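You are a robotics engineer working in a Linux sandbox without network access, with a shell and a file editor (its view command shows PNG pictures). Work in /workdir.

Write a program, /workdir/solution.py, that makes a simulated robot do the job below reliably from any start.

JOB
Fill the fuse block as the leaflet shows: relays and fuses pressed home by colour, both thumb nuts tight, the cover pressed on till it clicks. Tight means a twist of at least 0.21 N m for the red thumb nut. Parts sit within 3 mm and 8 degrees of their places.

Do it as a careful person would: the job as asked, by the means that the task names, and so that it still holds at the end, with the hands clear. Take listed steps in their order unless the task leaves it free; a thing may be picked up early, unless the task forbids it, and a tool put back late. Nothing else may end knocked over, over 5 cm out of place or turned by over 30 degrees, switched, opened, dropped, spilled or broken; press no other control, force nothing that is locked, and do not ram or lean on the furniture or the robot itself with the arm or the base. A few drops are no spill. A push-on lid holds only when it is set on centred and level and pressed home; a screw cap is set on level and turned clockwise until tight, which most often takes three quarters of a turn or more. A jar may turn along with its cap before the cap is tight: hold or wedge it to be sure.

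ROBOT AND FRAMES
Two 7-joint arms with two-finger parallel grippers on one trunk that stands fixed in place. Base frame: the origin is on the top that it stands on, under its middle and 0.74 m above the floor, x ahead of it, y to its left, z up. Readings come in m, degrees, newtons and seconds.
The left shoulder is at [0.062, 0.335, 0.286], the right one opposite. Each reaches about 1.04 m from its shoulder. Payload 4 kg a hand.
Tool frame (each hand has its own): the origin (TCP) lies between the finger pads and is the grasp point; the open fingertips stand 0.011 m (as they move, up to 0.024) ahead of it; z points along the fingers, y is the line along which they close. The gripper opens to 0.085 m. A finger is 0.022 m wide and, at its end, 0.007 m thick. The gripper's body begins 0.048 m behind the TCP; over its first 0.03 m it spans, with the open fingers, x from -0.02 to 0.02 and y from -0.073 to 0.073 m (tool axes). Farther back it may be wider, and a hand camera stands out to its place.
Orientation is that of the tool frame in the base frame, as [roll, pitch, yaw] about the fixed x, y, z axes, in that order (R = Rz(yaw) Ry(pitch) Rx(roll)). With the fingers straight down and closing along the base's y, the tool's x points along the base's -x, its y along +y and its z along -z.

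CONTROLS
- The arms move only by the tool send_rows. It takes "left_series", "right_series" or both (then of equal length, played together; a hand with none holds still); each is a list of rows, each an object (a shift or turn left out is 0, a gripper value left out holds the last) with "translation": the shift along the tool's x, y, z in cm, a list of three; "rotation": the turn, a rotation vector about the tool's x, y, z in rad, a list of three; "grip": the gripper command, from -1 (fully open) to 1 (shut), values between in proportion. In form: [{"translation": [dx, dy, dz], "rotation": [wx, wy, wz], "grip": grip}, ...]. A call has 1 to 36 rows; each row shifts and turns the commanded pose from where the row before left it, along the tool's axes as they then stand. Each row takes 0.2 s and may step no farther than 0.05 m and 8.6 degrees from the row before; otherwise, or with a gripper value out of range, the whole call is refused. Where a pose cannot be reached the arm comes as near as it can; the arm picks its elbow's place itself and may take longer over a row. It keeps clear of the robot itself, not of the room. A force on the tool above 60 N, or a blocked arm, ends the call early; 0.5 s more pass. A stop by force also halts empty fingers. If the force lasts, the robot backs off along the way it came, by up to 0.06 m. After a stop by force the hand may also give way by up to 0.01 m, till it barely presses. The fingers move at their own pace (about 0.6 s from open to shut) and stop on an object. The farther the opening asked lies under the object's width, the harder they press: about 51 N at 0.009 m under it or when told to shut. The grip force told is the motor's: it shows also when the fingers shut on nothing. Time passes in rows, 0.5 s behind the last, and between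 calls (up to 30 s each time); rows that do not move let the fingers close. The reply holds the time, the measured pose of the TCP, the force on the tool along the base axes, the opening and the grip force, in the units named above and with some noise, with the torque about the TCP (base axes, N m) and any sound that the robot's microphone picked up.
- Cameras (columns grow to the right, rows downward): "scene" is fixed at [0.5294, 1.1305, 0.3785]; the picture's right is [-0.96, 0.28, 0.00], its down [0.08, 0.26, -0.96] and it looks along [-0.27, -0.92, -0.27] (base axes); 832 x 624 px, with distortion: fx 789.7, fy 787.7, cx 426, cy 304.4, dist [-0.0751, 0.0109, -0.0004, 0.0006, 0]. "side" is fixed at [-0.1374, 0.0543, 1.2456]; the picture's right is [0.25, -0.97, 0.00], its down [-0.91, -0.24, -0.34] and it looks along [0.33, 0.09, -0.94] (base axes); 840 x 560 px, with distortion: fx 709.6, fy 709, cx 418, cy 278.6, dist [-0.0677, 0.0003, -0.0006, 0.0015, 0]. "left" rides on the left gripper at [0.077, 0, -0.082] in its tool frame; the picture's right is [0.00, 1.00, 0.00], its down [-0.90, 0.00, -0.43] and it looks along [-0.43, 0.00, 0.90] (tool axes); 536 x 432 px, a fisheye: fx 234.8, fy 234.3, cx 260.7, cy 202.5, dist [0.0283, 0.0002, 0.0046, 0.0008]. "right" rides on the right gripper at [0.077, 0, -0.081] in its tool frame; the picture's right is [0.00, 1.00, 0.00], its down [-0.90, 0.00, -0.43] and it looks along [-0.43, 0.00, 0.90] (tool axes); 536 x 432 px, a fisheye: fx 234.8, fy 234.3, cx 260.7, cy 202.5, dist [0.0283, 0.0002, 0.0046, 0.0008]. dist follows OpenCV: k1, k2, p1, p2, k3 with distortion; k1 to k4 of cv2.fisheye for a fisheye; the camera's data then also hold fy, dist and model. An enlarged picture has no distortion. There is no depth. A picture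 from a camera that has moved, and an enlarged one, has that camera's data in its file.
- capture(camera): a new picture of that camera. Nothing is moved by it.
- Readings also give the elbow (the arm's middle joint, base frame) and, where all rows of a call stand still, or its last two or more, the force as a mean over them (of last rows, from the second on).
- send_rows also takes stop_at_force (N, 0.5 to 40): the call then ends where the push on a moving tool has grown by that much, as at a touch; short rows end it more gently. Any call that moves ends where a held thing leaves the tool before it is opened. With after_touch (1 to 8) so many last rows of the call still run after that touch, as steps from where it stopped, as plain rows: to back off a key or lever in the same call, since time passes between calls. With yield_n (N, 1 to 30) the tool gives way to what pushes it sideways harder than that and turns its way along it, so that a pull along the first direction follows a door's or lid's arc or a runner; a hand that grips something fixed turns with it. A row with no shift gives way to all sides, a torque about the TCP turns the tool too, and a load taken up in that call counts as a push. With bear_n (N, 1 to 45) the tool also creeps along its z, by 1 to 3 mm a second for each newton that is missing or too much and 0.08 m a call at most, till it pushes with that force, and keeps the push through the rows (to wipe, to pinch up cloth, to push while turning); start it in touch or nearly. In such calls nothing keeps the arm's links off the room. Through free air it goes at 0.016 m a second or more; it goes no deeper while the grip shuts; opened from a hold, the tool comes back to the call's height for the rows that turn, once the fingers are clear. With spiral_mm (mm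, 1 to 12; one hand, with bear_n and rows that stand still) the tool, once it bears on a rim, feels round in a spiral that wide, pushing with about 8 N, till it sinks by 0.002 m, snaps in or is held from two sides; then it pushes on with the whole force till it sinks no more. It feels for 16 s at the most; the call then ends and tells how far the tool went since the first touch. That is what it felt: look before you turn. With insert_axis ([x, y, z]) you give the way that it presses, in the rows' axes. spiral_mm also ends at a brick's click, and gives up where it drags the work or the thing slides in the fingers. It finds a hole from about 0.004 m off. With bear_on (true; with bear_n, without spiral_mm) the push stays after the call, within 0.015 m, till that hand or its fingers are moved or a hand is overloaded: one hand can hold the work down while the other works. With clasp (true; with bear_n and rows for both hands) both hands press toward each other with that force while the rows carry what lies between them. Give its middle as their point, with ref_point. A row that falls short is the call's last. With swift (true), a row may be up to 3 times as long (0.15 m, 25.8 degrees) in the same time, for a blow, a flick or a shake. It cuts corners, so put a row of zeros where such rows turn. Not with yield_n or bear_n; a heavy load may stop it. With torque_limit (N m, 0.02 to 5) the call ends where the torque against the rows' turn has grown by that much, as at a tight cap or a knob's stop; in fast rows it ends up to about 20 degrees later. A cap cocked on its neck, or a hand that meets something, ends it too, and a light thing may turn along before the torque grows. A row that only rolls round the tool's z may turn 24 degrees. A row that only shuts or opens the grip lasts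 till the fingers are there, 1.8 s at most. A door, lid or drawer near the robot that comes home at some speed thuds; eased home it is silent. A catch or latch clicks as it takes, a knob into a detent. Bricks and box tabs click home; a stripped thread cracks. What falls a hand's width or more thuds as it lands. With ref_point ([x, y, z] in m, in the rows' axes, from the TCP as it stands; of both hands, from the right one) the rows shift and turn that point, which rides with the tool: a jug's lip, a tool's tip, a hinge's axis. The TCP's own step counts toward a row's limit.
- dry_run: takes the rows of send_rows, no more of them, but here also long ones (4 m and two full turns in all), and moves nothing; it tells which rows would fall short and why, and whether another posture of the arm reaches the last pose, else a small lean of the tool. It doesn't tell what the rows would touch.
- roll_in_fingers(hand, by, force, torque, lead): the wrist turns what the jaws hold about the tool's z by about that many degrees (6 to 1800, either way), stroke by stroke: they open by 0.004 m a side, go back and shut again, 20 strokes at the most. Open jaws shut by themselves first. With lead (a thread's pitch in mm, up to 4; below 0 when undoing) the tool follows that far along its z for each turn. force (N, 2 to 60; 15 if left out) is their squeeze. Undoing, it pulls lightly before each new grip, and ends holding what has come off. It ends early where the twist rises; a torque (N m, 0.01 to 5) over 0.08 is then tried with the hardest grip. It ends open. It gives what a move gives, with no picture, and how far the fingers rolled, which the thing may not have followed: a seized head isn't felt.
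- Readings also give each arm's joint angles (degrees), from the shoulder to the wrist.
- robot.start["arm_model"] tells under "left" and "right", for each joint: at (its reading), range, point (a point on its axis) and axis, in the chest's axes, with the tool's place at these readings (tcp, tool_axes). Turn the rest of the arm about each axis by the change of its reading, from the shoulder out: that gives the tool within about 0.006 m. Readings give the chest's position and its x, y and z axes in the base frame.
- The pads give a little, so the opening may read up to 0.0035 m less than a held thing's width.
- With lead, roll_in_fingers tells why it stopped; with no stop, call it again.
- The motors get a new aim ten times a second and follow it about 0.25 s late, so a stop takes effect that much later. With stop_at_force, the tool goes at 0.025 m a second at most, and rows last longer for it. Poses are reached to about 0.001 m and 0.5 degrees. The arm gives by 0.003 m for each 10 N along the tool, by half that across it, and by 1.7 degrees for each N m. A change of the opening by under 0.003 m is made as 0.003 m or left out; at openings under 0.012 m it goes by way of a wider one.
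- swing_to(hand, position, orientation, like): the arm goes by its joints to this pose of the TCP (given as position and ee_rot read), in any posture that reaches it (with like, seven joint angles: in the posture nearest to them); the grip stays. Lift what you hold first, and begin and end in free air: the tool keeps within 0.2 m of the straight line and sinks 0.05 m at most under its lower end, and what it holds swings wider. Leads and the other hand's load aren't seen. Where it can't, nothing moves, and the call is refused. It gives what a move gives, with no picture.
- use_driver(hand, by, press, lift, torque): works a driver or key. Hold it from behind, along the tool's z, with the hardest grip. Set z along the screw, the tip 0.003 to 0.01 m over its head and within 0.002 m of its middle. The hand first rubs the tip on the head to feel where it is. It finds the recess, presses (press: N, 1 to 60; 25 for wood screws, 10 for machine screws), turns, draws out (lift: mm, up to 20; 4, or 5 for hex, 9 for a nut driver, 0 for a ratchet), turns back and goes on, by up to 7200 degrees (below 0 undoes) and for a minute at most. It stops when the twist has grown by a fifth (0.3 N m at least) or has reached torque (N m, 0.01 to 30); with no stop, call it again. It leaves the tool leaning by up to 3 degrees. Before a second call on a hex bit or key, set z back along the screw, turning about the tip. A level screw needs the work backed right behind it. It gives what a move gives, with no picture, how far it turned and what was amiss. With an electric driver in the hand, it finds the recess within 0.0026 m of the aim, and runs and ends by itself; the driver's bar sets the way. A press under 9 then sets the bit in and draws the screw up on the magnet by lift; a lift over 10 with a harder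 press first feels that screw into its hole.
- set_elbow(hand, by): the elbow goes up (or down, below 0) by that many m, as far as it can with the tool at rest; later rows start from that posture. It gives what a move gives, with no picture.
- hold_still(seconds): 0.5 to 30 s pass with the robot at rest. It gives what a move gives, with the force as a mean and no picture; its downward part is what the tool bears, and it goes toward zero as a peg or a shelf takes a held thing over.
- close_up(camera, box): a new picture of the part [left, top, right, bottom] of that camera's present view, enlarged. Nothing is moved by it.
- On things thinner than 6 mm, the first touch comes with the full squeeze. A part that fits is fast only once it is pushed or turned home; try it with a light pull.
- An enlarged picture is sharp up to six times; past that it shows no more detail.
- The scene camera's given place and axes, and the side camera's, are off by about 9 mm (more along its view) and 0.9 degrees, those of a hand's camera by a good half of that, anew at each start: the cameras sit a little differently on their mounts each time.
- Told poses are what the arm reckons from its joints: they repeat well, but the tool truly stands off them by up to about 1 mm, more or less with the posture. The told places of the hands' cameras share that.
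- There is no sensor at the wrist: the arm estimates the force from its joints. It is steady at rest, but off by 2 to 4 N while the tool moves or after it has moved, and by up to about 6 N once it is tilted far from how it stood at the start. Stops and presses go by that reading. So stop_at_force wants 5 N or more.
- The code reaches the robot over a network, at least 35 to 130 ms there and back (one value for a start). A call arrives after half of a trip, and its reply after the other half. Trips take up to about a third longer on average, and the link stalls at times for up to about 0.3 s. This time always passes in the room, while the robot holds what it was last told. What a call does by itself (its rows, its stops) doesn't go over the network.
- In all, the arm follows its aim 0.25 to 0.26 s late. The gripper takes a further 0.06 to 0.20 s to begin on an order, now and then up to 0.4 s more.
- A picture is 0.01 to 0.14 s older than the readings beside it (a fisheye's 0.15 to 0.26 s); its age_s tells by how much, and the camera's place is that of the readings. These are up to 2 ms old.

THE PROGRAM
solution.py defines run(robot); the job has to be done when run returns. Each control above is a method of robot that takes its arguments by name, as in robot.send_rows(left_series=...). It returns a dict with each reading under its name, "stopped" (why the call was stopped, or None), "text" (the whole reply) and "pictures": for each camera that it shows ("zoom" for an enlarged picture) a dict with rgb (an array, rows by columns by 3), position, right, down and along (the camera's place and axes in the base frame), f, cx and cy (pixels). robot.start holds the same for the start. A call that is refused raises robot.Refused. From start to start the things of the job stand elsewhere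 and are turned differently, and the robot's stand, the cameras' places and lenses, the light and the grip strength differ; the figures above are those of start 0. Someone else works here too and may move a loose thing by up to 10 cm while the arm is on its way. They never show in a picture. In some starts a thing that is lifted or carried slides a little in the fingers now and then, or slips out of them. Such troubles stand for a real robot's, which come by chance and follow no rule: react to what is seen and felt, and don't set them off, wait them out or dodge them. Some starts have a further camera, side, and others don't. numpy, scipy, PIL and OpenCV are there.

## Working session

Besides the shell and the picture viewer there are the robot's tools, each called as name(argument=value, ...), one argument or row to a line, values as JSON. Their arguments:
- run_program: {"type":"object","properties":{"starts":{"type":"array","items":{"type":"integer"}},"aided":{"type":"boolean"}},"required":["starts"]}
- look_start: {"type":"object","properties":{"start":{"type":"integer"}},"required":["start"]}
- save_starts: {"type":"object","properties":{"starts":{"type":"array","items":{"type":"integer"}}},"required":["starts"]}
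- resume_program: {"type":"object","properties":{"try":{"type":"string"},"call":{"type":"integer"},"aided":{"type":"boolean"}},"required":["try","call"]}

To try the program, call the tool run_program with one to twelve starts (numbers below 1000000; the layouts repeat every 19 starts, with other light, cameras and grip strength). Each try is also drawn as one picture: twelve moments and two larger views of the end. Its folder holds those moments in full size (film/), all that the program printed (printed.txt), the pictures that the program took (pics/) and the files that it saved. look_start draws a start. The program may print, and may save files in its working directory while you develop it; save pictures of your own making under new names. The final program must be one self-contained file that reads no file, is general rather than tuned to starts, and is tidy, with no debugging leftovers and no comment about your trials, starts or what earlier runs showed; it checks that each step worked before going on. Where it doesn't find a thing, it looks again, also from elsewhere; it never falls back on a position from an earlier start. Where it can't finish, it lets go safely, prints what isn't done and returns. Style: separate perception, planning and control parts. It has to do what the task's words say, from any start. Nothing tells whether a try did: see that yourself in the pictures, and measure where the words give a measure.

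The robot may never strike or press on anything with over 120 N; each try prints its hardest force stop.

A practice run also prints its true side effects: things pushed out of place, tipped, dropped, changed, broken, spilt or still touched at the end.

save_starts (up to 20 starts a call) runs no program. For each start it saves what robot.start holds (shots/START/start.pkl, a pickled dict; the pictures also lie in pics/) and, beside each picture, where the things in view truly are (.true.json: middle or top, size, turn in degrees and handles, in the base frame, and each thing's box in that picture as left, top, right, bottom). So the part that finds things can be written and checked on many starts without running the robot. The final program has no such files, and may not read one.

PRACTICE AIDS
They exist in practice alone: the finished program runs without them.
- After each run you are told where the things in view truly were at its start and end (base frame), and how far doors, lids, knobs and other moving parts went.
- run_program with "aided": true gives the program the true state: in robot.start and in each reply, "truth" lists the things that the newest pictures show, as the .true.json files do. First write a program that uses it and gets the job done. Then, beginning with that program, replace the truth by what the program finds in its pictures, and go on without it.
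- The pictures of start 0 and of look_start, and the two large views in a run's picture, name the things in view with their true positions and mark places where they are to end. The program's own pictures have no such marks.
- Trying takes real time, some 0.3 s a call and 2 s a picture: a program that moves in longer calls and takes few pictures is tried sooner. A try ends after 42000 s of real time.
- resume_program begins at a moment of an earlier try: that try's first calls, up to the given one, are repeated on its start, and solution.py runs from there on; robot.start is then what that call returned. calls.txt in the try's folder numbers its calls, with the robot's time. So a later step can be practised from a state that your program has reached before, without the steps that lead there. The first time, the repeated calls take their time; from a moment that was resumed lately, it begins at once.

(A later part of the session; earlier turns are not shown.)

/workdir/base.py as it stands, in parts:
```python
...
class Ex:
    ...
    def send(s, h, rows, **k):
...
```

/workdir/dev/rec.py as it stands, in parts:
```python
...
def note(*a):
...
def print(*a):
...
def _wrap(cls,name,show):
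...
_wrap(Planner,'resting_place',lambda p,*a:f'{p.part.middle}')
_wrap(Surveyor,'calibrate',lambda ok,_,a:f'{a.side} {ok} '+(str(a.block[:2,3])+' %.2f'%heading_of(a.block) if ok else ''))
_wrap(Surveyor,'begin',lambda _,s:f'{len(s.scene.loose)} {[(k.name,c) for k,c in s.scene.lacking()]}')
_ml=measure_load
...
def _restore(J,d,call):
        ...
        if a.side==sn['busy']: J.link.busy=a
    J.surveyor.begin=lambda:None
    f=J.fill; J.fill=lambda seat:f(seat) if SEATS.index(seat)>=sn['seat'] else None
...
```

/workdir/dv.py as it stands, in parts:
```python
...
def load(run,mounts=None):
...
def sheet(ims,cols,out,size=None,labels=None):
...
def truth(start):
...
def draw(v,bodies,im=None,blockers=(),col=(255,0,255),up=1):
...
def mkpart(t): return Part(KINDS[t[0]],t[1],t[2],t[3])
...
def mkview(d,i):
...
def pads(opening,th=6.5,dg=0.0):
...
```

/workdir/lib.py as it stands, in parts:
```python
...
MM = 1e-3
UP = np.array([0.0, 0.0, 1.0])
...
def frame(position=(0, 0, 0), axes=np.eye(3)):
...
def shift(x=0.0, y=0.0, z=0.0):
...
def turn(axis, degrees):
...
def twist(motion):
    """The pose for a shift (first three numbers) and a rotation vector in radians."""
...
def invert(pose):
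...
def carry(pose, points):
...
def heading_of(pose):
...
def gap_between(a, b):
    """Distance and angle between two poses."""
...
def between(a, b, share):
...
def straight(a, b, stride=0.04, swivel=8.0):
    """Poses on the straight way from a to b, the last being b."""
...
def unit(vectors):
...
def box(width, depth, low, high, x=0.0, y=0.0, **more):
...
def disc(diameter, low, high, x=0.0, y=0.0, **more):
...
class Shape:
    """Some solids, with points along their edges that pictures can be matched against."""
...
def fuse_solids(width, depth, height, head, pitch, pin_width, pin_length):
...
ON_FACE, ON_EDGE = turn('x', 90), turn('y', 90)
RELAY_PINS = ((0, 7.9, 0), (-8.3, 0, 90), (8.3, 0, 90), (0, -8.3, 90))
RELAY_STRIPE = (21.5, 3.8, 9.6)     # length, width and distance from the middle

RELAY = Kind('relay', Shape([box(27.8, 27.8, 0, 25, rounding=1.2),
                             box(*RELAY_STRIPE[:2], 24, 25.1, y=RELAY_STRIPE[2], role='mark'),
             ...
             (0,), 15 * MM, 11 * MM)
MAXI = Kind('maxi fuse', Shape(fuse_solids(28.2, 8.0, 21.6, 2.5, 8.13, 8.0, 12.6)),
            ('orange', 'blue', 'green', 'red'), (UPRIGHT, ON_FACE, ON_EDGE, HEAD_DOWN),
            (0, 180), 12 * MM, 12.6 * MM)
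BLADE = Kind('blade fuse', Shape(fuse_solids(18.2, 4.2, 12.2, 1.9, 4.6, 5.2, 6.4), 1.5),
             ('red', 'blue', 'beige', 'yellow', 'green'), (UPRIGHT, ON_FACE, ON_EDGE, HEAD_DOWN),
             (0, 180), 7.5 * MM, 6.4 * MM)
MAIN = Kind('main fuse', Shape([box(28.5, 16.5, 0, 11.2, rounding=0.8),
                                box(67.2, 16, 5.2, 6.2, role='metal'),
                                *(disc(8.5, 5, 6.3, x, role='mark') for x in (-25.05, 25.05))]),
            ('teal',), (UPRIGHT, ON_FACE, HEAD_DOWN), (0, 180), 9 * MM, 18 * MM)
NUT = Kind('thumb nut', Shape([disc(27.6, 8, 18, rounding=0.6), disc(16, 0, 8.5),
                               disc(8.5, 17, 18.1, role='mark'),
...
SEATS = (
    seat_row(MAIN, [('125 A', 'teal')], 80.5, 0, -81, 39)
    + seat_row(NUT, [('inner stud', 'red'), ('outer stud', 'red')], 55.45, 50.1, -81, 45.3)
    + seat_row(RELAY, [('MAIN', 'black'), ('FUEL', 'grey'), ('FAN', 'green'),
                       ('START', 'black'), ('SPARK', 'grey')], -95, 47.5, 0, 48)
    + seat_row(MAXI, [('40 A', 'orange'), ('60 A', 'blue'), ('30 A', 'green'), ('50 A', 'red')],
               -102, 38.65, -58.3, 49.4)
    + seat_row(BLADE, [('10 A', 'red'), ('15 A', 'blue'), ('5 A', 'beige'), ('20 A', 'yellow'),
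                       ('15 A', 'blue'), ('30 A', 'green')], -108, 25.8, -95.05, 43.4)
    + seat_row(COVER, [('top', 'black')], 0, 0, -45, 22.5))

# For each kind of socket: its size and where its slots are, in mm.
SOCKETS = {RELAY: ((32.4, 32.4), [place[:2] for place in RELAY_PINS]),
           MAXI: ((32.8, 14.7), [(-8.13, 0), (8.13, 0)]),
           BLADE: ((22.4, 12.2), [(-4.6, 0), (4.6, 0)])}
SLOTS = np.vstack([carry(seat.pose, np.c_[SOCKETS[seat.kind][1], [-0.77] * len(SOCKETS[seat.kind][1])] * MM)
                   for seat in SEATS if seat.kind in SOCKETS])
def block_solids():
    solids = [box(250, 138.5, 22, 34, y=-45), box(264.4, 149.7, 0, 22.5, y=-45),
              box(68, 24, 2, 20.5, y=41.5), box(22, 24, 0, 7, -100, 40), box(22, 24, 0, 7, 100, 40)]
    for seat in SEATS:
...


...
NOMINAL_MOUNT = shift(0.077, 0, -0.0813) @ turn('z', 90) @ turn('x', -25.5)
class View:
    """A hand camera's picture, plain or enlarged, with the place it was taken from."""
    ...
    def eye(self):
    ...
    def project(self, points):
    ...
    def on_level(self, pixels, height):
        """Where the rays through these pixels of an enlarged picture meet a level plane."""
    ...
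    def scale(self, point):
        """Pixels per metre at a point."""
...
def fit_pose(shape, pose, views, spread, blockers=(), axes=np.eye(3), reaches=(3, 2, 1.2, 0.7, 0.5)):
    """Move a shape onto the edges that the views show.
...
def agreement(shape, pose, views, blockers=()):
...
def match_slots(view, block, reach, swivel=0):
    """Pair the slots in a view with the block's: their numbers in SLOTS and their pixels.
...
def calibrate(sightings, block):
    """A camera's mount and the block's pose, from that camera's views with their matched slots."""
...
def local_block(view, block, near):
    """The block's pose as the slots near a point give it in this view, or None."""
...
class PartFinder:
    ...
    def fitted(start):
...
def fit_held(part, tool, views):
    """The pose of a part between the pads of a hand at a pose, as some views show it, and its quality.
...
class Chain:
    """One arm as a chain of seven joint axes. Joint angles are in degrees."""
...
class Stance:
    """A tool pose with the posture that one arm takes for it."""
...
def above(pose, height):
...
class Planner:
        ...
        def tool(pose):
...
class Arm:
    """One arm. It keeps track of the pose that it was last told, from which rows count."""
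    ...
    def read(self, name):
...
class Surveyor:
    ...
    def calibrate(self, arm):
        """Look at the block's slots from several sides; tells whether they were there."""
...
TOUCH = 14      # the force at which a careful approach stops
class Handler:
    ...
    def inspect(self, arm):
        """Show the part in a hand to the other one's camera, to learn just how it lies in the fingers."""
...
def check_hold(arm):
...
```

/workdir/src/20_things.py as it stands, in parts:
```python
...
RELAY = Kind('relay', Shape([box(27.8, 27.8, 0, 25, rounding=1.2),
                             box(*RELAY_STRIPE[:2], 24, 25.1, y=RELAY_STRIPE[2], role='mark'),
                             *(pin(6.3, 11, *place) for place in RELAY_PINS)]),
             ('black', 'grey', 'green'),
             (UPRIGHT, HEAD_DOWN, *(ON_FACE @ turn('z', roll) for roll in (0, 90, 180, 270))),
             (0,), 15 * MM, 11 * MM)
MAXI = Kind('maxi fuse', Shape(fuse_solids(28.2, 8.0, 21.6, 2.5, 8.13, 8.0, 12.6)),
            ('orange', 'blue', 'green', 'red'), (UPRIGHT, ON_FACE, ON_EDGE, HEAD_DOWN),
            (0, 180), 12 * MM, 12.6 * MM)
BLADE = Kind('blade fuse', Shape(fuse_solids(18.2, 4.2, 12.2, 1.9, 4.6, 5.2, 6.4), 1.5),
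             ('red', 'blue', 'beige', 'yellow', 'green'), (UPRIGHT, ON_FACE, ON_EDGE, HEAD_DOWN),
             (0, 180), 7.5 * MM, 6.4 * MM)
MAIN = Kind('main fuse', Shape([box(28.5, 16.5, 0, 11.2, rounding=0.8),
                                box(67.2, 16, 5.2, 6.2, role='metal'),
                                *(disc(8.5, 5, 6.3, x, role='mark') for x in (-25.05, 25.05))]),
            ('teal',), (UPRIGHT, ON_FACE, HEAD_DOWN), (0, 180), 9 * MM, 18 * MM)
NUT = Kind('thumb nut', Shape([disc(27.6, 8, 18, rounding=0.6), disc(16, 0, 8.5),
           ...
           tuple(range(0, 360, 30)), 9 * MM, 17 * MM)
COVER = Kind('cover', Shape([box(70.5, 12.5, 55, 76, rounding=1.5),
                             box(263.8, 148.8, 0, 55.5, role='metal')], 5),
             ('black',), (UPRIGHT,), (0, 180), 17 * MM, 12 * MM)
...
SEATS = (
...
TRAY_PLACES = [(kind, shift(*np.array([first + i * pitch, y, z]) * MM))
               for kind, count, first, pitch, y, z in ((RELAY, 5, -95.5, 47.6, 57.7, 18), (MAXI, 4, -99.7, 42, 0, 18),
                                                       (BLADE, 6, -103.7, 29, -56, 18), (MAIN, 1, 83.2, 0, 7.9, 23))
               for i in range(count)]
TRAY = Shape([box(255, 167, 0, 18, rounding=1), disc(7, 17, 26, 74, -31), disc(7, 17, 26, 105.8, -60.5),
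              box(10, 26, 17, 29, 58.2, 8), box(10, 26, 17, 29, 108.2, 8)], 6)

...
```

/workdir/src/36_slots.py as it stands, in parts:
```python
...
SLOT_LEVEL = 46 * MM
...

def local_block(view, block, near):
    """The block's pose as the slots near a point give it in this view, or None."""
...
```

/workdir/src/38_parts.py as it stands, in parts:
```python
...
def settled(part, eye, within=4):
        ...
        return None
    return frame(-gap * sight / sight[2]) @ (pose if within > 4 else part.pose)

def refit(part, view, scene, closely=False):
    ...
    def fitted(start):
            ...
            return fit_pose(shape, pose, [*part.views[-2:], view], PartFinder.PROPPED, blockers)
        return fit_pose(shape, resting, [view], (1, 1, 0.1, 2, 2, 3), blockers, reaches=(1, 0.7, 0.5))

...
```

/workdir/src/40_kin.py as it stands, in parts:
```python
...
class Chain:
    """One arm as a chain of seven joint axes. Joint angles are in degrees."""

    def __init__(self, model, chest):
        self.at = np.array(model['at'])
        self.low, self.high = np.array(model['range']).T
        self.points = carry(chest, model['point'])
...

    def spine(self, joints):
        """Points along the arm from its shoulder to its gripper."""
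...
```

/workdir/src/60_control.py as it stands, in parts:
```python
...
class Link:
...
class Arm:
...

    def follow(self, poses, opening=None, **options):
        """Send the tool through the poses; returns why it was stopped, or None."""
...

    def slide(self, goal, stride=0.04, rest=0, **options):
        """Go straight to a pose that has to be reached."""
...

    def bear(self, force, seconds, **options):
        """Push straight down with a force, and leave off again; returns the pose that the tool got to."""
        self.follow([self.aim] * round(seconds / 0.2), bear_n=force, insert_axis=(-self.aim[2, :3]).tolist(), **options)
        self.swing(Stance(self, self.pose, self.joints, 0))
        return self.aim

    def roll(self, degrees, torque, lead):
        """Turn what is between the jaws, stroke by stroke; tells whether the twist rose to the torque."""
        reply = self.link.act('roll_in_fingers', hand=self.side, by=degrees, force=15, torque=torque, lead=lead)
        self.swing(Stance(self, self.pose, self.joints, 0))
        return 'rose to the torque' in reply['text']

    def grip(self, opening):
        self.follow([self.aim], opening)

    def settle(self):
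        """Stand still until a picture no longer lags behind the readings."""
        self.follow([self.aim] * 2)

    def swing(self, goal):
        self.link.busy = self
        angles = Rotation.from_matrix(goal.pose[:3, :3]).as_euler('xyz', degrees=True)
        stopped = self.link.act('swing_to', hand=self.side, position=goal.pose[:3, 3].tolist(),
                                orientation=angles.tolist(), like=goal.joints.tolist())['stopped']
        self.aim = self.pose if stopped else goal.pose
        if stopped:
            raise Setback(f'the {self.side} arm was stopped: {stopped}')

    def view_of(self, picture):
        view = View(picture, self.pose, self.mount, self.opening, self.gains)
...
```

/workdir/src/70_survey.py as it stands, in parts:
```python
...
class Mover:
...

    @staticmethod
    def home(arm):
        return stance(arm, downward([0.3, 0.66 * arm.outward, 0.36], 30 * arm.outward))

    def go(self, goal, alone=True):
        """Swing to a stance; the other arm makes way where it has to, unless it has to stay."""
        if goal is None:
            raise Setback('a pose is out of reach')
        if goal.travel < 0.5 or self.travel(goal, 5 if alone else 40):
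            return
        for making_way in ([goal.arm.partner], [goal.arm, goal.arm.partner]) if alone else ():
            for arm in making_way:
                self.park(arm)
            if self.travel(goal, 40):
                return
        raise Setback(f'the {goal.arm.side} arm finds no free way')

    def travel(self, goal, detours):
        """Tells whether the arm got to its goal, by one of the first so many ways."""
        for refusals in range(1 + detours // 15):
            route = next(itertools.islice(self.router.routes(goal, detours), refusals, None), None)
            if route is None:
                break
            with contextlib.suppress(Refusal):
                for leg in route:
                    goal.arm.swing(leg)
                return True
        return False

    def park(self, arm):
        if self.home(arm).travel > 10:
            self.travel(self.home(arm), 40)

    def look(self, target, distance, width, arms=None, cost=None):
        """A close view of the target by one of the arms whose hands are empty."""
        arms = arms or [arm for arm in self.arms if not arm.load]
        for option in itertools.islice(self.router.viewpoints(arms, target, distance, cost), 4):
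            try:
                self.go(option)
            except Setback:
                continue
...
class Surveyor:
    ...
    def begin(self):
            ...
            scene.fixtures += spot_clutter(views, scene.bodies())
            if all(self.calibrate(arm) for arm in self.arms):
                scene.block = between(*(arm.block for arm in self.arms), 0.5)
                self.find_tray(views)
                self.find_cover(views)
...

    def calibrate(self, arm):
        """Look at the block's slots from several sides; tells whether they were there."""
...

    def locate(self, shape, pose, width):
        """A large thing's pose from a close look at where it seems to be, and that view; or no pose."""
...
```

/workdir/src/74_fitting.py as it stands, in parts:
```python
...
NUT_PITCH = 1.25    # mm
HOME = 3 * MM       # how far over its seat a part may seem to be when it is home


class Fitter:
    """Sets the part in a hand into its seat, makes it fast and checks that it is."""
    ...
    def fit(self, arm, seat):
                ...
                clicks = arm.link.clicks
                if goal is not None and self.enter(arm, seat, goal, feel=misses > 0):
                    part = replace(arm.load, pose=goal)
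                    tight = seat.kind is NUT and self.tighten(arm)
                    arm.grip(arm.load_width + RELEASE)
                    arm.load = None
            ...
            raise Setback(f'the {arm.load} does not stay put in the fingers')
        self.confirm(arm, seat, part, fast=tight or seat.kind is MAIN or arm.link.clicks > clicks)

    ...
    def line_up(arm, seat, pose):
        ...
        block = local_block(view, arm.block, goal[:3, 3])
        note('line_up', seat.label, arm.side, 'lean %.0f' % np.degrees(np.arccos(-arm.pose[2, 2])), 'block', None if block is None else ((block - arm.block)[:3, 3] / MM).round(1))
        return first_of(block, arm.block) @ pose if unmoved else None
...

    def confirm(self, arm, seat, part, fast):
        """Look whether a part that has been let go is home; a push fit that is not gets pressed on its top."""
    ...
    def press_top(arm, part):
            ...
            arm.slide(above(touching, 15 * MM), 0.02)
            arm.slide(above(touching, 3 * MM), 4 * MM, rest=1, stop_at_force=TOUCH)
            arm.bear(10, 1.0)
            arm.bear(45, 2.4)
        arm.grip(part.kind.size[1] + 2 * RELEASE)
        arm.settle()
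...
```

```bash
cd /workdir && cp -r src bak/src_020 && python - <<'E'
import re
p='src/20_things.py'; s=open(p).read()
def rep(a,b):
    global s
    assert s.count(a)==1,(a,s.count(a)); s=s.replace(a,b)
rep("((0, 7.9, 0), (-8.3, 0, 90), (8.3, 0, 90), (0, -8.3, 90))","((0, 8, 0), (-8.4, 0, 90), (8.4, 0, 90), (0, -8.4, 90))")
rep("(21.5, 3.8, 9.6)","(21.7, 3.8, 9.7)")
rep("box(27.8, 27.8, 0, 25","box(28, 28, 0, 25")
rep("fuse_solids(28.2, 8.0, 21.6, 2.5, 8.13, 8.0, 12.6)","fuse_solids(28.3, 8.0, 21.6, 2.5, 8.2, 8.0, 12.6)")
rep("1.9, 4.6, 5.2, 6.4","1.9, 4.65, 5.2, 6.4")
rep("box(28.5, 16.5, 0, 11.2","box(28.8, 16.6, 0, 11.2")
rep("box(67.2, 16, 5.2","box(68, 16.1, 5.2")
rep("(-25.05, 25.05)","(-25.4, 25.4)")
rep("disc(27.6, 8, 18","disc(27.8, 8, 18")
rep("80.5, 0, -81, 39)","81.4, 0, -82, 39)")
rep("55.45, 50.1, -81, 45.3)","56, 50.8, -82, 45.3)")
rep("-95, 47.5, 0, 48)","-96, 48, 0, 48)")
rep("-102, 38.65, -58.3, 49.4)","-103, 39, -59, 49.5)")
rep("-108, 25.8, -95.05, 43.4)","-109, 26, -96, 43.5)")
rep("0, 0, -45, 22.5))","0, 0, -45.5, 22.5))")
rep("(32.4, 32.4)","(32.8, 32.8)"); rep("((32.8, 14.7), [(-8.13, 0), (8.13, 0)])","((33.2, 14.9), [(-8.2, 0), (8.2, 0)])")
rep("((22.4, 12.2), [(-4.6, 0), (4.6, 0)])","((22.6, 12.3), [(-4.65, 0), (4.65, 0)])")
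rep("box(250, 138.5, 22, 34, y=-45), box(264.4, 149.7, 0, 22.5, y=-45)","box(252.5, 140, 22, 34, y=-45.5), box(267, 151.2, 0, 22.5, y=-45.5)")
rep("y=41.5), box(22, 24, 0, 7, -100, 40), box(22, 24, 0, 7, 100, 40)","y=42), box(22, 24, 0, 7, -101, 40.5), box(22, 24, 0, 7, 101, 40.5)")
open(p,'w').write(s)
E
python build.py && cat > dev/scale2.py <<'E'
from dv import *
import lib
R=pickle.load(open('/tmp/cal.pkl','rb')); new={}
res=[[] for _ in SLOTS]
for name,side,B,M,S in R:
    m,b,e=calibrate(S,B); new[name,side]=m,b
    print(name,side[0],'%.3f'%(e/MM),b[:2,3]/MM,'%.2f'%heading_of(b),end=' | ' if side=='left' else '\n')
    for v,sl,px in S:
        v.camera=v.tool@m
        for k,p in zip(sl,px): res[k].append((v.eye.copy(),v.on_level(p,SLOTS[k,2]),b))
pickle.dump(new,open('/tmp/newcal.pkl','wb'))
out=[]
for k,r in enumerate(res):
    A=np.zeros((3,3)); y=np.zeros(3)
    for e,p,b in r:
        e,p=carry(invert(b),e),carry(invert(b),p); u=unit(p-e); P=np.eye(3)-np.outer(u,u); A+=P; y+=P@p
    out.append((np.linalg.solve(A,y)-SLOTS[k])/MM if len(r)>5 else np.full(3,np.nan))
out=np.array(out)
print('relay',out[:20].reshape(5,4,3).mean(1),out[:20].reshape(5,4,3).mean(0),'maxi',out[20:28].reshape(4,2,3).mean(1),'blade',out[28:].reshape(6,2,3).mean(1),sep='\n')
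E
./py dev/scale2.py
```

```text
2370 lines
012_start19 l 0.125 [357.79 190.03] -90.02 | 012_start19 r 0.063 [358.65 189.84] -89.84
012_start21 l 0.064 [359.04 189.97] -89.87 | 012_start21 r 0.101 [358.86 189.33] -90.58
012_start22 l 0.061 [358.69 239.95] -89.95 | 012_start22 r 0.114 [357.99 240.63] -89.63
012_start23 l 0.069 [358.57 240.16] -89.88 | 012_start23 r 0.110 [358.37 239.74] -90.54
012_start24 l 0.142 [359.72 239.63] -89.87 | 012_start24 r 0.092 [359.09 240.56] -89.79
012_start25 l 0.066 [308.43 189.26] -90.09 | 012_start25 r 0.086 [308.81 188.95] -90.66
012_start26 l 0.077 [358.48 240.44] -89.89 | 012_start26 r 0.088 [358.59 240.37] -90.30
012_start27 l 0.084 [358.6  239.55] -90.00 | 012_start27 r 0.094 [358.86 239.94] -89.79
012_start28 l 0.089 [258.79 240.02] -90.01 | 012_start28 r 0.135 [258.33 240.44] -89.92
012_start29 l 0.072 [358.6  240.01] -90.08 | 012_start29 r 0.092 [358.62 240.47] -89.38
012_start30 l 0.070 [358.14 239.5 ] -90.17 | 012_start30 r 0.088 [358.98 239.55] -89.37
012_start31 l 0.086 [358.79 240.  ] -89.81 | 012_start31 r 0.123 [358.82 240.51] -90.40
015_start21 l 0.091 [358.94 189.85] -90.18 | 015_start21 r 0.068 [358.83 189.94] -89.99
relay
[[ 0.02 -0.    0.06]
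 [ 0.03 -0.02  0.08]
 [ 0.   -0.01 -0.01]
 [ 0.    0.01 -0.01]
 [-0.04 -0.    0.12]]
[[ 0.02  0.01  0.01]
 [ 0.   -0.02  0.08]
 [-0.01 -0.01  0.05]
 [-0.   -0.    0.05]]
maxi
[[ 0.12  0.08  0.21]
 [ 0.06  0.03  0.12]
 [ 0.03  0.01 -0.01]
 [ 0.01  0.   -0.04]]
blade
[[ 0.1   0.07  0.18]
 [ 0.06  0.02  0.11]
 [ 0.06  0.02  0.18]
 [ 0.02 -0.    0.12]
 [ 0.01 -0.    0.13]
 [-0.04 -0.02  0.05]]
```

```bash
cd /workdir && ./py - <<'E'
from dv import *
d=pickle.load(open('runs/015_start21/rec.pkl','rb')); new=pickle.load(open('/tmp/newcal.pkl','rb'))
for s in('left','right'): d['mounts'][s],d['blocks'][s]=new['015_start21',s]
ims=[];lab=[]
for i,r in enumerate(d['views']):
    if r['tag'].endswith('line_up'):
        v=mkview(d,i); B=d['blocks'][r['side']]; q=mkpart(r['state']['loads'][r['side']][0]); q.pose=r['tool']@q.pose
        lb=local_block(v,B,q.middle); sl,px=match_slots(v,B,3*MM)
        pose,ql=fit_held(q,r['tool'],[v])
        P=pads(r['opening']); pp=fit_pose(P,r['tool'],[View(dict(r['meta'],rgb=v.rgb),r['tool'],d['mounts'][r['side']],0.085)],(1,1,0.01,0.01,0.01,0.01),[(q.kind.shape,pose)],axes=r['tool'][:3,:3],reaches=(1.5,1,0.6))
        print(i,r['side'],q.kind.name,len(sl),None if lb is None else ((lb-B)[:3,3]@r['tool'][:3,:3]/MM).round(1),'pads',((invert(r['tool'])@pp)[:3,3]/MM).round(1))
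        if i in(23,27,58,81):
            im=draw(v,[(q.kind.shape,pose)])
            for p in v.project(carry(B,SLOTS)): cv2.circle(im,tuple(int(x) for x in p),2,(255,255,0),-1)
            for p in px: cv2.circle(im,tuple(int(x) for x in p),6,(0,255,0),1)
            ims.append(im); lab.append(i)
sheet(ims,2,'/tmp/v.png',labels=lab)
E
```

```text
23 left main fuse 4 [ 0.2 -0.5  0. ] pads [-0.6  0.2 -0. ]
27 left thumb nut 5 [ 0.2 -0.2 -0. ] pads [-0.4  0.3  0. ]
31 left thumb nut 1 None pads [-0.4  0.2  0. ]
35 left relay 6 [-0.4  0.1 -0. ] pads [-0.2  0.4 -0. ]
38 left relay 5 [-0.4  0.1  0. ] pads [-0.4  0.4 -0. ]
42 left relay 8 [-0.2 -0.2  0. ] pads [-0.2  0.4 -0. ]
46 left relay 10 [ 0.  -0.4  0. ] pads [-0.3  0.4 -0. ]
50 left relay 4 [-0.6 -0.5  0. ] pads [-0.3  0.4 -0. ]
54 left relay 4 [-0.2 -0.7 -0. ] pads [-0.2  0.4 -0. ]
58 right maxi fuse 12 [-0.3 -0.2  0. ] pads [-0.7 -0.5  0. ]
62 right maxi fuse 12 [-0.1  0.1  0. ] pads [-0.6 -0.5  0. ]
66 right maxi fuse 9 [-0.   0.1  0. ] pads [-0.5  0.5 -0. ]
70 right maxi fuse 7 [0.  0.2 0. ] pads [-0.6  0.5 -0. ]
81 right blade fuse 3 [ 0.2 -0.4 -0. ] pads [-0.6  0.5 -0. ]
```

View /tmp/v.png

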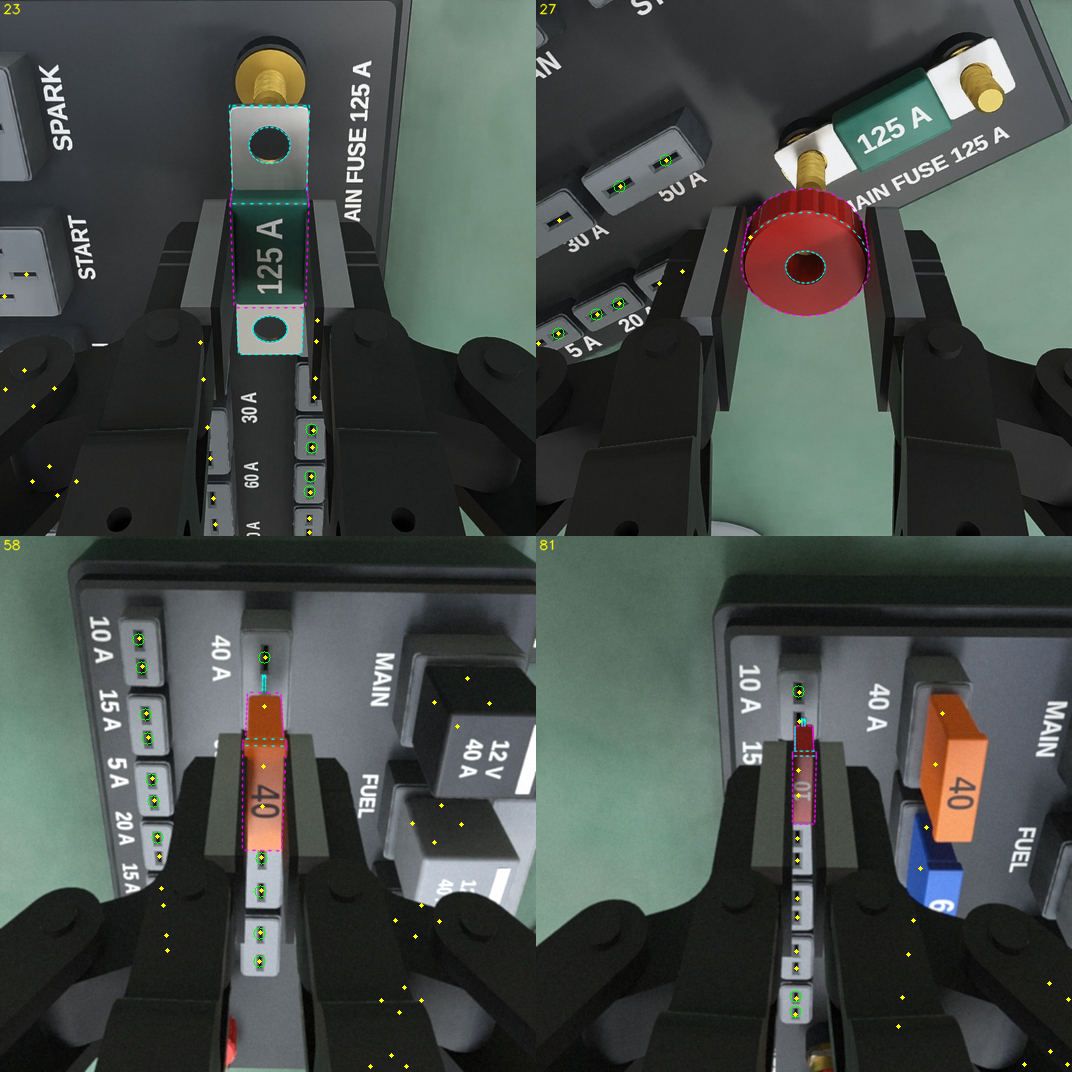

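```bash
cd /workdir && cat > dev/scale3.py <<'E'
from dv import *
new=pickle.load(open('/tmp/newcal.pkl','rb'))
C=[];T=[]
for f in sorted(glob.glob('runs/012*/rec.pkl')):
    d=pickle.load(open(f,'rb')); name=f[5:16]
    for r in d['views']:
        if r['tag'] in('cover','tray') and (name,r['side']) in new:
            v=View(dict(r['meta'],rgb=cv2.imdecode(r['png'],1)),r['tool'],new[name,r['side']][0],r['opening'])
            (C if r['tag']=='cover' else T).append((v,d[r['tag']]))
def cover(x): return Shape([box(x[3],x[4],55,x[5],rounding=1.5),box(x[0],x[1],0,x[2],role='metal')],5)
def tray(x): return Shape([box(x[0],x[1],0,x[2],rounding=1),disc(7,17,x[7],x[3],x[4]),disc(7,17,x[7],x[5],x[6]),box(10,26,17,29,x[8]-25,8),box(10,26,17,29,x[8]+25,8)],6)
def P(p): return p if isinstance(p,np.ndarray) else p[0]
for mk,x,V in((cover,np.array([266,150,55.5,71,12.5,76]),C),(tray,np.array([257,168.5,18,74.6,-31.3,106.7,-61,26,83.9]),T)):
    poses=[fit_pose(mk(x),P(p),[v],(10,10,.3,.2,.2,5),reaches=(6,3,2,1)) for v,p in V]
    def score(x):
        s=mk(x); return np.mean([agreement(s,fit_pose(s,p,[v],(2,2,.3,.2,.2,1),reaches=(1.5,1)),[v]).quality for (v,_),p in zip(V,poses)])
    best=score(x); print(len(V),best)
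    for step in(1,0.5,0.5):
        for i in range(len(x)):
            for sg in(1,-1):
                y=x.copy(); y[i]+=sg*step; q=score(y)
                if q>best: best,x=q,y; break
    print(x,best)
E
time ./py dev/scale3.py
./py - <<'E'
from dv import *
# tray places from the truth: fit tray frame to the relays
import collections
out=collections.defaultdict(list)
for s in range(19):
    T=[t for t in truth(s) if t.get('tilt',9)<4 and 0.018<t['centre'][2]<0.03]
    R=[t for t in T if 'relay' in t['name']]; M=[t for t in T if 'main' in t['name']]
    if not M or not R: continue
    m=M[0]; 
    for yaw in (m['yaw'],m['yaw']+180):
        F=frame(m['centre'])@turn('z',yaw); L=carry(invert(F),[t['centre'] for t in R])/MM
        if L[:,0].mean()<-20:
            for t in T:
                l=carry(invert(F),t['centre'])/MM; k=t['name'].split()[-2]; out[k].append(l[:2])
for k,v in out.items():
    v=np.array(v); v=v[np.argsort(v[:,0])]; g=np.split(v,np.flatnonzero(np.diff(v[:,0])>8)+1); print(k,[(len(a),a.mean(0).round(1).tolist()) for a in g])
E
```

```text
12 0.729607486414409
[265.  150.   54.5  71.5  13.5  77. ] 0.8405872170516386
12 0.8899226481346711
[256.5 168.5  18.   74.1 -31.3 106.2 -61.   25.   83.9] 0.9014515221634736
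main [(17, [-0.0, -0.0])]
plug-in [(4, [-179.6, 49.7]), (14, [-131.9, 49.9]), (14, [-83.9, 49.9]), (15, [-36.0, 50.0]), (8, [12.1, 50.0])]
maxi [(10, [-183.8, -8.2]), (17, [-141.9, -8.2]), (17, [-99.9, -8.1]), (17, [-57.9, -8.0])]
blade [(1, [-188.0, -64.0]), (2, [-159.0, -64.0]), (11, [-129.8, -61.4]), (6, [-101.0, -64.1]), (6, [-71.7, -64.3]), (7, [-43.0, -63.9])]
real	0m7.568s
user	0m7.045s
sys	0m0.163s
```

```bash
cd /workdir && cat > /tmp/ed.py <<'E'
class F:
    def __init__(s,p): s.p='/workdir/src/'+p if '/' not in p else p; s.s=open(s.p).read()
    def rep(s,a,b):
        assert s.s.count(a)==1,(a,s.s.count(a)); s.s=s.s.replace(a,b); return s
    def cut(s,a,b,new):
        i=s.s.index(a); j=s.s.index(b,i) if b else len(s.s); s.s=s.s[:i]+new+s.s[j:]; return s
    def __enter__(s): return s
    def __exit__(s,t,*a):
        if t is None: open(s.p,'w').write(s.s)
E
cp /tmp/ed.py dev/ed.py; cp dev/ed.py ed.py; python - <<'E'
from ed import F
with F('20_things.py') as f:
    f.rep("box(70.5, 12.5, 55, 76, rounding=1.5)","box(71, 13, 54, 76.5, rounding=1.5)").rep("box(263.8, 148.8, 0, 55.5,","box(265, 150, 0, 54.8,")
    f.rep("(RELAY, 5, -95.5, 47.6, 57.7, 18), (MAXI, 4, -99.7, 42, 0, 18)","(RELAY, 5, -96, 48, 58, 18), (MAXI, 4, -100, 42, 0, 18)")
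    f.rep("(BLADE, 6, -103.7, 29, -56, 18), (MAIN, 1, 83.2, 0, 7.9, 23)","(BLADE, 6, -104, 29, -56, 18), (MAIN, 1, 84, 0, 8, 23)")
    f.rep("box(255, 167, 0, 18, rounding=1), disc(7, 17, 26, 74, -31), disc(7, 17, 26, 105.8, -60.5)","box(256.5, 168.5, 0, 18, rounding=1), disc(7, 17, 25, 74, -31), disc(7, 17, 25, 106, -61)")
    f.rep("29, 58.2, 8), box(10, 26, 17, 29, 108.2, 8)","29, 59, 8), box(10, 26, 17, 29, 109, 8)")
with F('40_kin.py') as f:
    f.rep('''in degrees."""

''','''in degrees."""
    JOINT_GIVE = np.array([1, 1, 1, 1, 2, 2, 2]) * 0.053    # degrees for each N m
    TOOL_GIVE = np.array([0.17, 0.17, 0.35]) * MM           # for each N, along the tool's axes

''')
    f.rep('''    def spine(self''','''    def sag(self, joints, force):
        """How a force on the fingertips moves the tool, as a motion in the base frame."""
        tool, points, axes = self.forward(joints)
        torques = np.cross(axes, carry(tool, [0, 0, 0.03]) - points) @ force
        bent = self.forward(joints + self.JOINT_GIVE * torques)[0]
        return bent @ frame(self.TOOL_GIVE * (force @ tool[:3, :3])) @ invert(tool)

    def spine(self''')
with F('36_slots.py') as f:
    f.cut("def calibrate(","def local_block",'''def calibrate(cameras, block):
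    """For each camera its mount and the block's pose, from its views with their matched slots.

    The arms may put the block in slightly different places, but they agree on its heading.
    """
    spread = np.r_[[6 * MM] * 3, np.radians([0.7] * 3), [30 * MM] * 2]

    def poses(guess):
        return [(NOMINAL_MOUNT @ twist(motion[:6]), block @ shift(*motion[6:]) @ turn('z', 10 * guess[0]))
                for motion in guess[1:].reshape(-1, 8) * spread]

    def misfits(guess):
        errors = [guess]
        for (mount, pose), sightings in zip(poses(guess), cameras):
            for view, slots, pixels in sightings:
                view.camera, points = view.tool @ mount, carry(pose, SLOTS[slots])
                errors.append((view.project(points) - pixels).ravel() / view.scale(points.mean(0)) / (0.4 * MM))
        return np.concatenate(errors)

    guess = least_squares(misfits, np.zeros(1 + 8 * len(cameras)), loss='soft_l1').x
    return poses(guess) if np.median(np.abs(misfits(guess))) < 1.2 else None


''')
with F('70_survey.py') as f:
    f.rep("if all(self.calibrate(arm) for arm in self.arms):\n                scene.block = between(*(arm.block for arm in self.arms), 0.5)\n","if self.calibrate():\n")
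    f.cut("    def calibrate(self, arm)","    def locate",'''    def calibrate(self):
        """Learn from the block's slots just where it is and how the cameras sit; tells whether they were there."""
        cameras = list(itertools.takewhile(bool, map(self.sight_slots, self.arms)))
        poses = len(cameras) == len(self.arms) and calibrate(cameras, self.scene.block)
        if poses:
            for arm, (mount, block) in zip(self.arms, poses):
                arm.mount, arm.block = mount, block
            self.scene.block = between(*(arm.block for arm in self.arms), 0.5)
        return bool(poses)

    def sight_slots(self, arm):
        """Four views of the block from different sides, with their slots; None if these are not there."""
        sightings, tools = [], []
        for along in itertools.cycle((-0.06, 0.035)):
            target = carry(self.scene.block, [along, -0.045, SLOT_LEVEL])
            view = self.mover.look(target, 0.21, 0.25, [arm], unlike(tools))
            slots, pixels = match_slots(view, self.scene.block, 30 * MM, 7)
            tools.append(view.tool)
            if len(slots) >= 12:
                sightings.append((view, slots, pixels))
            if len(sightings) == 4:
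                return sightings
            if len(tools) - len(sightings) > 2:
                return None

''')
with F('/workdir/dev/rec.py') as f:
    f.cut("_wrap(Surveyor,'calibrate'","_wrap(Surveyor,'begin'","_wrap(Surveyor,'calibrate',lambda ok,s:f'{ok} '+' '.join(str(a.block[:2,3]/MM)+' %.2f'%heading_of(a.block) for a in s.arms if ok))\n")
    f.rep("    J.surveyor.begin=lambda:None","    if 'recal' in _OPT:\n        for a in J.arms: a.mount,a.block=_pk.load(open('/tmp/newcal.pkl','rb'))['015_start21',a.side]\n    J.surveyor.begin=lambda:None")
with F('60_control.py') as f:
    f.cut("    def follow(self","    def slide",'''    def send(self, poses, opening=None, **options):
        """Aim the tool at the poses in turn; returns why it was stopped, or None."""
        rows = self.rows_for(poses)
        if opening is not None:
            rows[0]['grip'] = float(np.clip(1 - 2 * opening / self.WIDE_OPEN, -1, 1))
        self.link.busy = self
        stopped = self.link.act('send_rows', **{f'{self.side}_series': rows}, **options)['stopped']
        self.aim = self.pose if stopped else poses[-1]
        return stopped

    def follow(self, poses, **options):
        """Move the tool through the poses, as far as it gets; returns why it was stopped, or None."""
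        for first in range(0, len(poses), 36):
            if stopped := self.send(poses[first:first + 36], **options):
                return stopped
            distance, angle = gap_between(self.aim, self.pose)
            if distance > 4 * MM or angle > 2:
                self.relax()
        return None

    def relax(self):
        """Aim at where the tool is, which ends any push."""
        self.swing(Stance(self, self.pose, self.joints, 0))

''')
    f.cut("    def bear(self","    def grip(",'''    def bear(self, force, seconds, **options):
        """Creep straight down until something bears a light force, and leave off again."""
        self.send([self.aim] * round(seconds / 0.2), bear_n=force, insert_axis=(-self.aim[2, :3]).tolist(), **options)
        self.relax()

    def press(self, forces):
        """Push straight down with each force in turn, until something clicks or the tool swerves.

        The arm gives sideways as well as upwards, so it aims against both. Returns how far the
        tool has sunk since the first push.
        """
        start, joints, clicks, heights = self.aim, self.joints, self.link.clicks, []
        for force in forces:
            aim = self.chain.sag(joints, -force * UP) @ shift(z=(self.pose - start)[2, 3]) @ start
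            self.send(straight(self.aim, aim, 4 * MM) + [aim] * 2)
            heights.append(self.pose[2, 3])
            note('   press', force, ((self.pose - start)[:3, 3] / MM).round(1), self.read('force'))
            if self.link.clicks > clicks or np.linalg.norm((self.pose - start)[:2, 3]) > 2.5 * MM:
                break
        self.relax()
        return heights[0] - heights[-1]

    def roll(self, degrees, torque, lead):
        """Turn what is between the jaws, stroke by stroke; tells whether the twist rose to the torque."""
        reply = self.link.act('roll_in_fingers', hand=self.side, by=degrees, force=15, torque=torque, lead=lead)
        self.relax()
        return 'rose to the torque' in reply['text']

''')
    f.rep("self.follow([self.aim], opening)","self.send([self.aim], opening)")
with F('74_fitting.py') as f:
    f.rep('''when it is home
''','''when it is home
PUSHES = (12, 20, 27, 33, 39, 45, 51)   # N
FEELING_OFFSETS = [(0, 0), (1.7, 0), (-1.7, 0), (0, 1.7), (0, -1.7)]    # mm
''')
    f.rep("self.enter(arm, seat, goal, feel=misses > 0):","(self.feel_in if seat.kind is BLADE else self.lower_in)(arm, goal):")
    f.rep("                    tight = seat.kind is NUT and self.tighten(arm)\n                    arm.grip(","                    fast = self.make_fast(arm, clicks)\n                    arm.grip(")
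    f.rep("fast=tight or seat.kind is MAIN or arm.link.clicks > clicks)","fast)")
    f.cut("    @staticmethod\n    def enter(","    def confirm",'''    @staticmethod
    def lower_in(arm, goal):
        """Lower a part into its seat, if need be feeling round for it. Tells whether it went in."""
        engage = arm.load.kind.engage
        arm.slide(tool_for(arm, goal, engage + 3 * MM), 4 * MM, rest=1, stop_at_force=TOUCH)
        for options in ({}, {'spiral_mm': 4}):
            arm.bear(10, 1.8, **options)
            check_hold(arm)
            note('lowered', ((arm.load_in_place.pose - goal)[:3, 3] / MM).round(1))
            if (arm.load_in_place.pose - goal)[2, 3] < engage - 2.5 * MM:
                return True
        return False

    @staticmethod
    def feel_in(arm, goal):
        """Try a short-pinned fuse at and around its seat: the contacts yield to a push, the socket's top does not."""
        engage, clicks = arm.load.kind.engage, arm.link.clicks
        for offset in FEELING_OFFSETS:
            place = goal @ shift(*np.array(offset) * MM)
            arm.slide(tool_for(arm, place, engage + 3 * MM), 4 * MM, rest=1, stop_at_force=TOUCH)
            arm.follow([tool_for(arm, place, engage + 0.5 * MM)] * 2)
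            sunk = arm.press((4, 12, 20))
            check_hold(arm)
            note('felt', offset, 'sunk %.1f' % (sunk / MM), ((arm.load_in_place.pose - goal)[:3, 3] / MM).round(1))
            if sunk > 0.9 * MM or arm.link.clicks > clicks:
                return True
            arm.follow([shift(z=4 * MM) @ arm.aim])
        return False

    @staticmethod
    def make_fast(arm, clicks):
        """Tighten a nut, or press a push fit home unless it has clicked by now. Tells whether it is fast."""
        if arm.load.kind is MAIN:
            return True
        if arm.load.kind is NUT:
            return any(arm.roll(1800, NUT_TORQUE, NUT_PITCH) for _ in range(6))
        if arm.link.clicks == clicks:
            arm.press(PUSHES)
        return arm.link.clicks > clicks

''')
    f.rep('''            arm.slide(above(touching, 3 * MM), 4 * MM, rest=1, stop_at_force=TOUCH)
            arm.bear(10, 1.0)
            arm.bear(45, 2.4)
''','''            arm.slide(above(touching, 2 * MM), 4 * MM, rest=1, stop_at_force=TOUCH)
            arm.follow([touching] * 2)
            arm.press((5, *PUSHES))
''')
E
cat > dev/t_blade5.py <<'E'
def _test(J):
    global PUSHES
    arm=J.arms[1]; seat=[s for s in SEATS if s.kind is BLADE][0]
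    arm.relax(); J.handler.inspect(arm)
    P=PUSHES; pt=Fitter.press_top
    def press_top(arm,part):
        global PUSHES
        PUSHES=P; pt(arm,part)
    Fitter.press_top=staticmethod(press_top); PUSHES=(12,20,27)
    J.fitter.fit(arm,seat)
    note('again'); press_top(arm,J.scene.fitted[seat])
E
python build.py dev/rec.py dev/t_blade5.py 'resume=(15,397,81)' recal=1
```

```text
2428 lines
```

resume_program(
  try="015_start21",
  call=397,
  aided=true,
)

```text
start 21: the program ran to its end; ended at 1080 s after 59 calls; force stops 0; side effects: none; picture: runs/021_start21/film.png
truly, at the start (base frame, m): main fuse middle [0.385, -0.223, 0.028], turned -85.0 degrees; black plug-in relay middle [0.428, -0.135, 0.025], turned -85.0 degrees; grey plug-in relay middle [0.419, -0.04, 0.025], turned -85.0 degrees; green plug-in relay middle [0.432, -0.183, 0.025], turned -85.0 degrees; black plug-in relay middle [0.436, -0.231, 0.025], turned -85.0 degrees; grey plug-in relay middle [0.424, -0.088, 0.025], turned -85.0 degrees; orange maxi fuse middle [0.368, -0.124, 0.023], turned -85.0 degrees; blue maxi fuse middle [0.361, -0.041, 0.023], turned -85.0 degrees; green maxi fuse middle [0.372, -0.166, 0.023], turned -85.0 degrees; red maxi fuse middle [0.365, -0.083, 0.023], turned -85.0 degrees; red blade fuse middle [0.09, -0.051, 0.002], turned -125.0 degrees; blue blade fuse middle [0.367, 0.04, 0.002], turned -41.0 degrees; beige blade fuse middle [0.318, -0.186, 0.021], turned -85.0 degrees; yellow blade fuse middle [0.277, 0.037, 0.002], turned -16.0 degrees; blue blade fuse middle [0.121, -0.101, 0.002], turned 174.0 degrees; green blade fuse middle [0.128, 0.075, 0.002], turned -57.0 degrees
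truly, at the end (base frame, m): main fuse middle [0.277, 0.108, 0.045], turned -90.0 degrees; black plug-in relay middle [0.359, 0.286, 0.055], turned -90.0 degrees; grey plug-in relay middle [0.359, 0.238, 0.056], turned -90.0 degrees; green plug-in relay middle [0.359, 0.19, 0.055], turned -90.0 degrees; black plug-in relay middle [0.359, 0.142, 0.055], turned -90.0 degrees; grey plug-in relay middle [0.359, 0.094, 0.056], turned -90.0 degrees; orange maxi fuse middle [0.3, 0.293, 0.055], turned -90.0 degrees; blue maxi fuse middle [0.3, 0.254, 0.054], turned -90.0 degrees; green maxi fuse middle [0.3, 0.215, 0.054], turned -90.0 degrees; red maxi fuse middle [0.3, 0.176, 0.054], turned -90.0 degrees; red blade fuse middle [0.263, 0.299, 0.046], turned 90.0 degrees; beige blade fuse middle [0.318, -0.186, 0.021], turned -85.0 degrees; blue blade fuse middle [0.121, -0.101, 0.002], turned 174.0 degrees; red thumb nut middle [0.277, 0.134, 0.055], turned 137.0 degrees; red thumb nut middle [0.277, 0.083, 0.055], turned 123.0 degrees; clear cover middle [0.224, 0.599, 0.039], turned 172.0 degrees
```

```bash
cd /workdir && ./lg 021 180
```

```text
#405 t1010 v2 measure_load right 2 moved [-0.6  0.3 -0.8] ang 1.0 q 0.91
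#405 t1010 v2       held err [-0.4  0.3  0.3] tilt 44/45
#411 t1023 v3 measure_load right 1 moved [-0.2  0.1 -0.1] ang 0.4 q 0.84
#411 t1023 v3       held err [-0.1 -0.2  0.8] tilt 1/1
#411 t1023 v3 line_up 10 A right lean 1 block [ 0.1 -0.2 -0. ]
#414 t1027 v3    press 4 [0.1 0.2 0.1] [-0.4, 0.2, 5.3]
#415 t1028 v3    press 12 [-0.1 -0.1 -1.2] [-0.9, 1.2, 10.7]
#416 t1030 v3    press 20 [ 0.1 -0.  -1.9] [0.1, 0.6, 20.3]
#417 t1031 v3 felt (0, 0) sunk 2.0 [-0.  0.  5.]
#418 t1032 v3    press 12 [-0.1 -0.1  0. ] [0.7, 0.6, 14.3]
#419 t1034 v3    press 20 [ 0.  -0.1  0. ] [0.5, 1.0, 21.6]
#420 t1035 v3    press 27 [ 0.2 -0.1 -1.7] [1.7, 1.9, 24.8]
#424 t1039 v4 look_at red blade fuse off [-0.2 -0.2  2.2] ang 0.9 q 0.93
#429 t1045 v4    press 5 [-0.2  0.4  0.7] [-1.2, 0.7, 6.8]
#430 t1046 v4    press 12 [-0.2  0.3  0.5] [-0.6, 0.2, 12.2]
#431 t1048 v4    press 20 [0.  0.4 0.4] [-0.8, -0.3, 19.9]
#432 t1049 v4    press 27 [0.9 0.3 0.3] [-0.9, -0.4, 26.6]
#433 t1051 v4    press 33 [0.5 0.4 0.2] [0.3, -0.7, 33.2]
#434 t1052 v4    press 39 [0.9 0.3 0.1] [0.7, -1.9, 37.7]
#435 t1053 v4     send_rows right F [0.6, 1.5, 40.6] w 0.0 heard: snap
#435 t1053 v4    press 45 [-0.1  0.1 -3.7] [0.6, 1.5, 40.6]
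#440 t1059 v5 look_at red blade fuse off [-0.  0. -0.] ang 0.2 q 0.94
#440 t1059 v5 again
#445 t1065 v5    press 5 [-0.1 -0.3 -0.9] [0.9, 1.0, 4.9]
#446 t1066 v5    press 12 [-0.2 -0.4 -1.1] [1.9, 1.1, 11.4]
#447 t1068 v5    press 20 [-0.2 -0.4 -1.2] [0.6, 0.6, 20.3]
#448 t1069 v5    press 27 [-0.1 -0.4 -1.3] [0.2, 1.3, 27.7]
#449 t1070 v5    press 33 [-0.1 -0.5 -1.3] [0.1, -0.7, 33.9]
#450 t1072 v5    press 39 [-0.  -0.4 -1.4] [0.4, -0.9, 39.7]
#451 t1073 v5    press 45 [-0.3 -0.5 -1.6] [0.0, 0.2, 45.4]
#452 t1075 v5     send_rows right F [0.1, -0.4, 3.3] w 0.0 stopped in row 4 (right hand): the arm was blocked; the commanded pose is now the measured one
#452 t1075 v5    press 51 [-0.6 -1.2 -1.2] [0.1, -0.4, 3.3]
#456 t1080 v5 END real 69 cpu 1
```

```bash
cd /workdir && python - <<'E'
from ed import F
with F('38_parts.py') as f:
    f.rep("return frame(-gap * sight / sight[2]) @ (pose if within > 4 else part.pose)","return frame(-gap * sight / sight[2]) @ pose")
    f.rep("(1, 1, 0.1, 2, 2, 3)","(1, 1, 0.1, 0.6, 0.6, 3)")
with F('74_fitting.py') as f:
    f.rep("np.arccos(-arm.pose[2, 2])","np.arccos(min(1, -arm.pose[2, 2]))")
E
cat lg; python build.py dev/rec.py setbacks=8 tmax=3500
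```

```text
#!/bin/bash
# condensed log: ./lg 015 [width] [grep -v pattern]
cat runs/$1*/log.txt | grep -v -E "${3:-snapshot}" | cut -c1-${2:-200}
2428 lines
```

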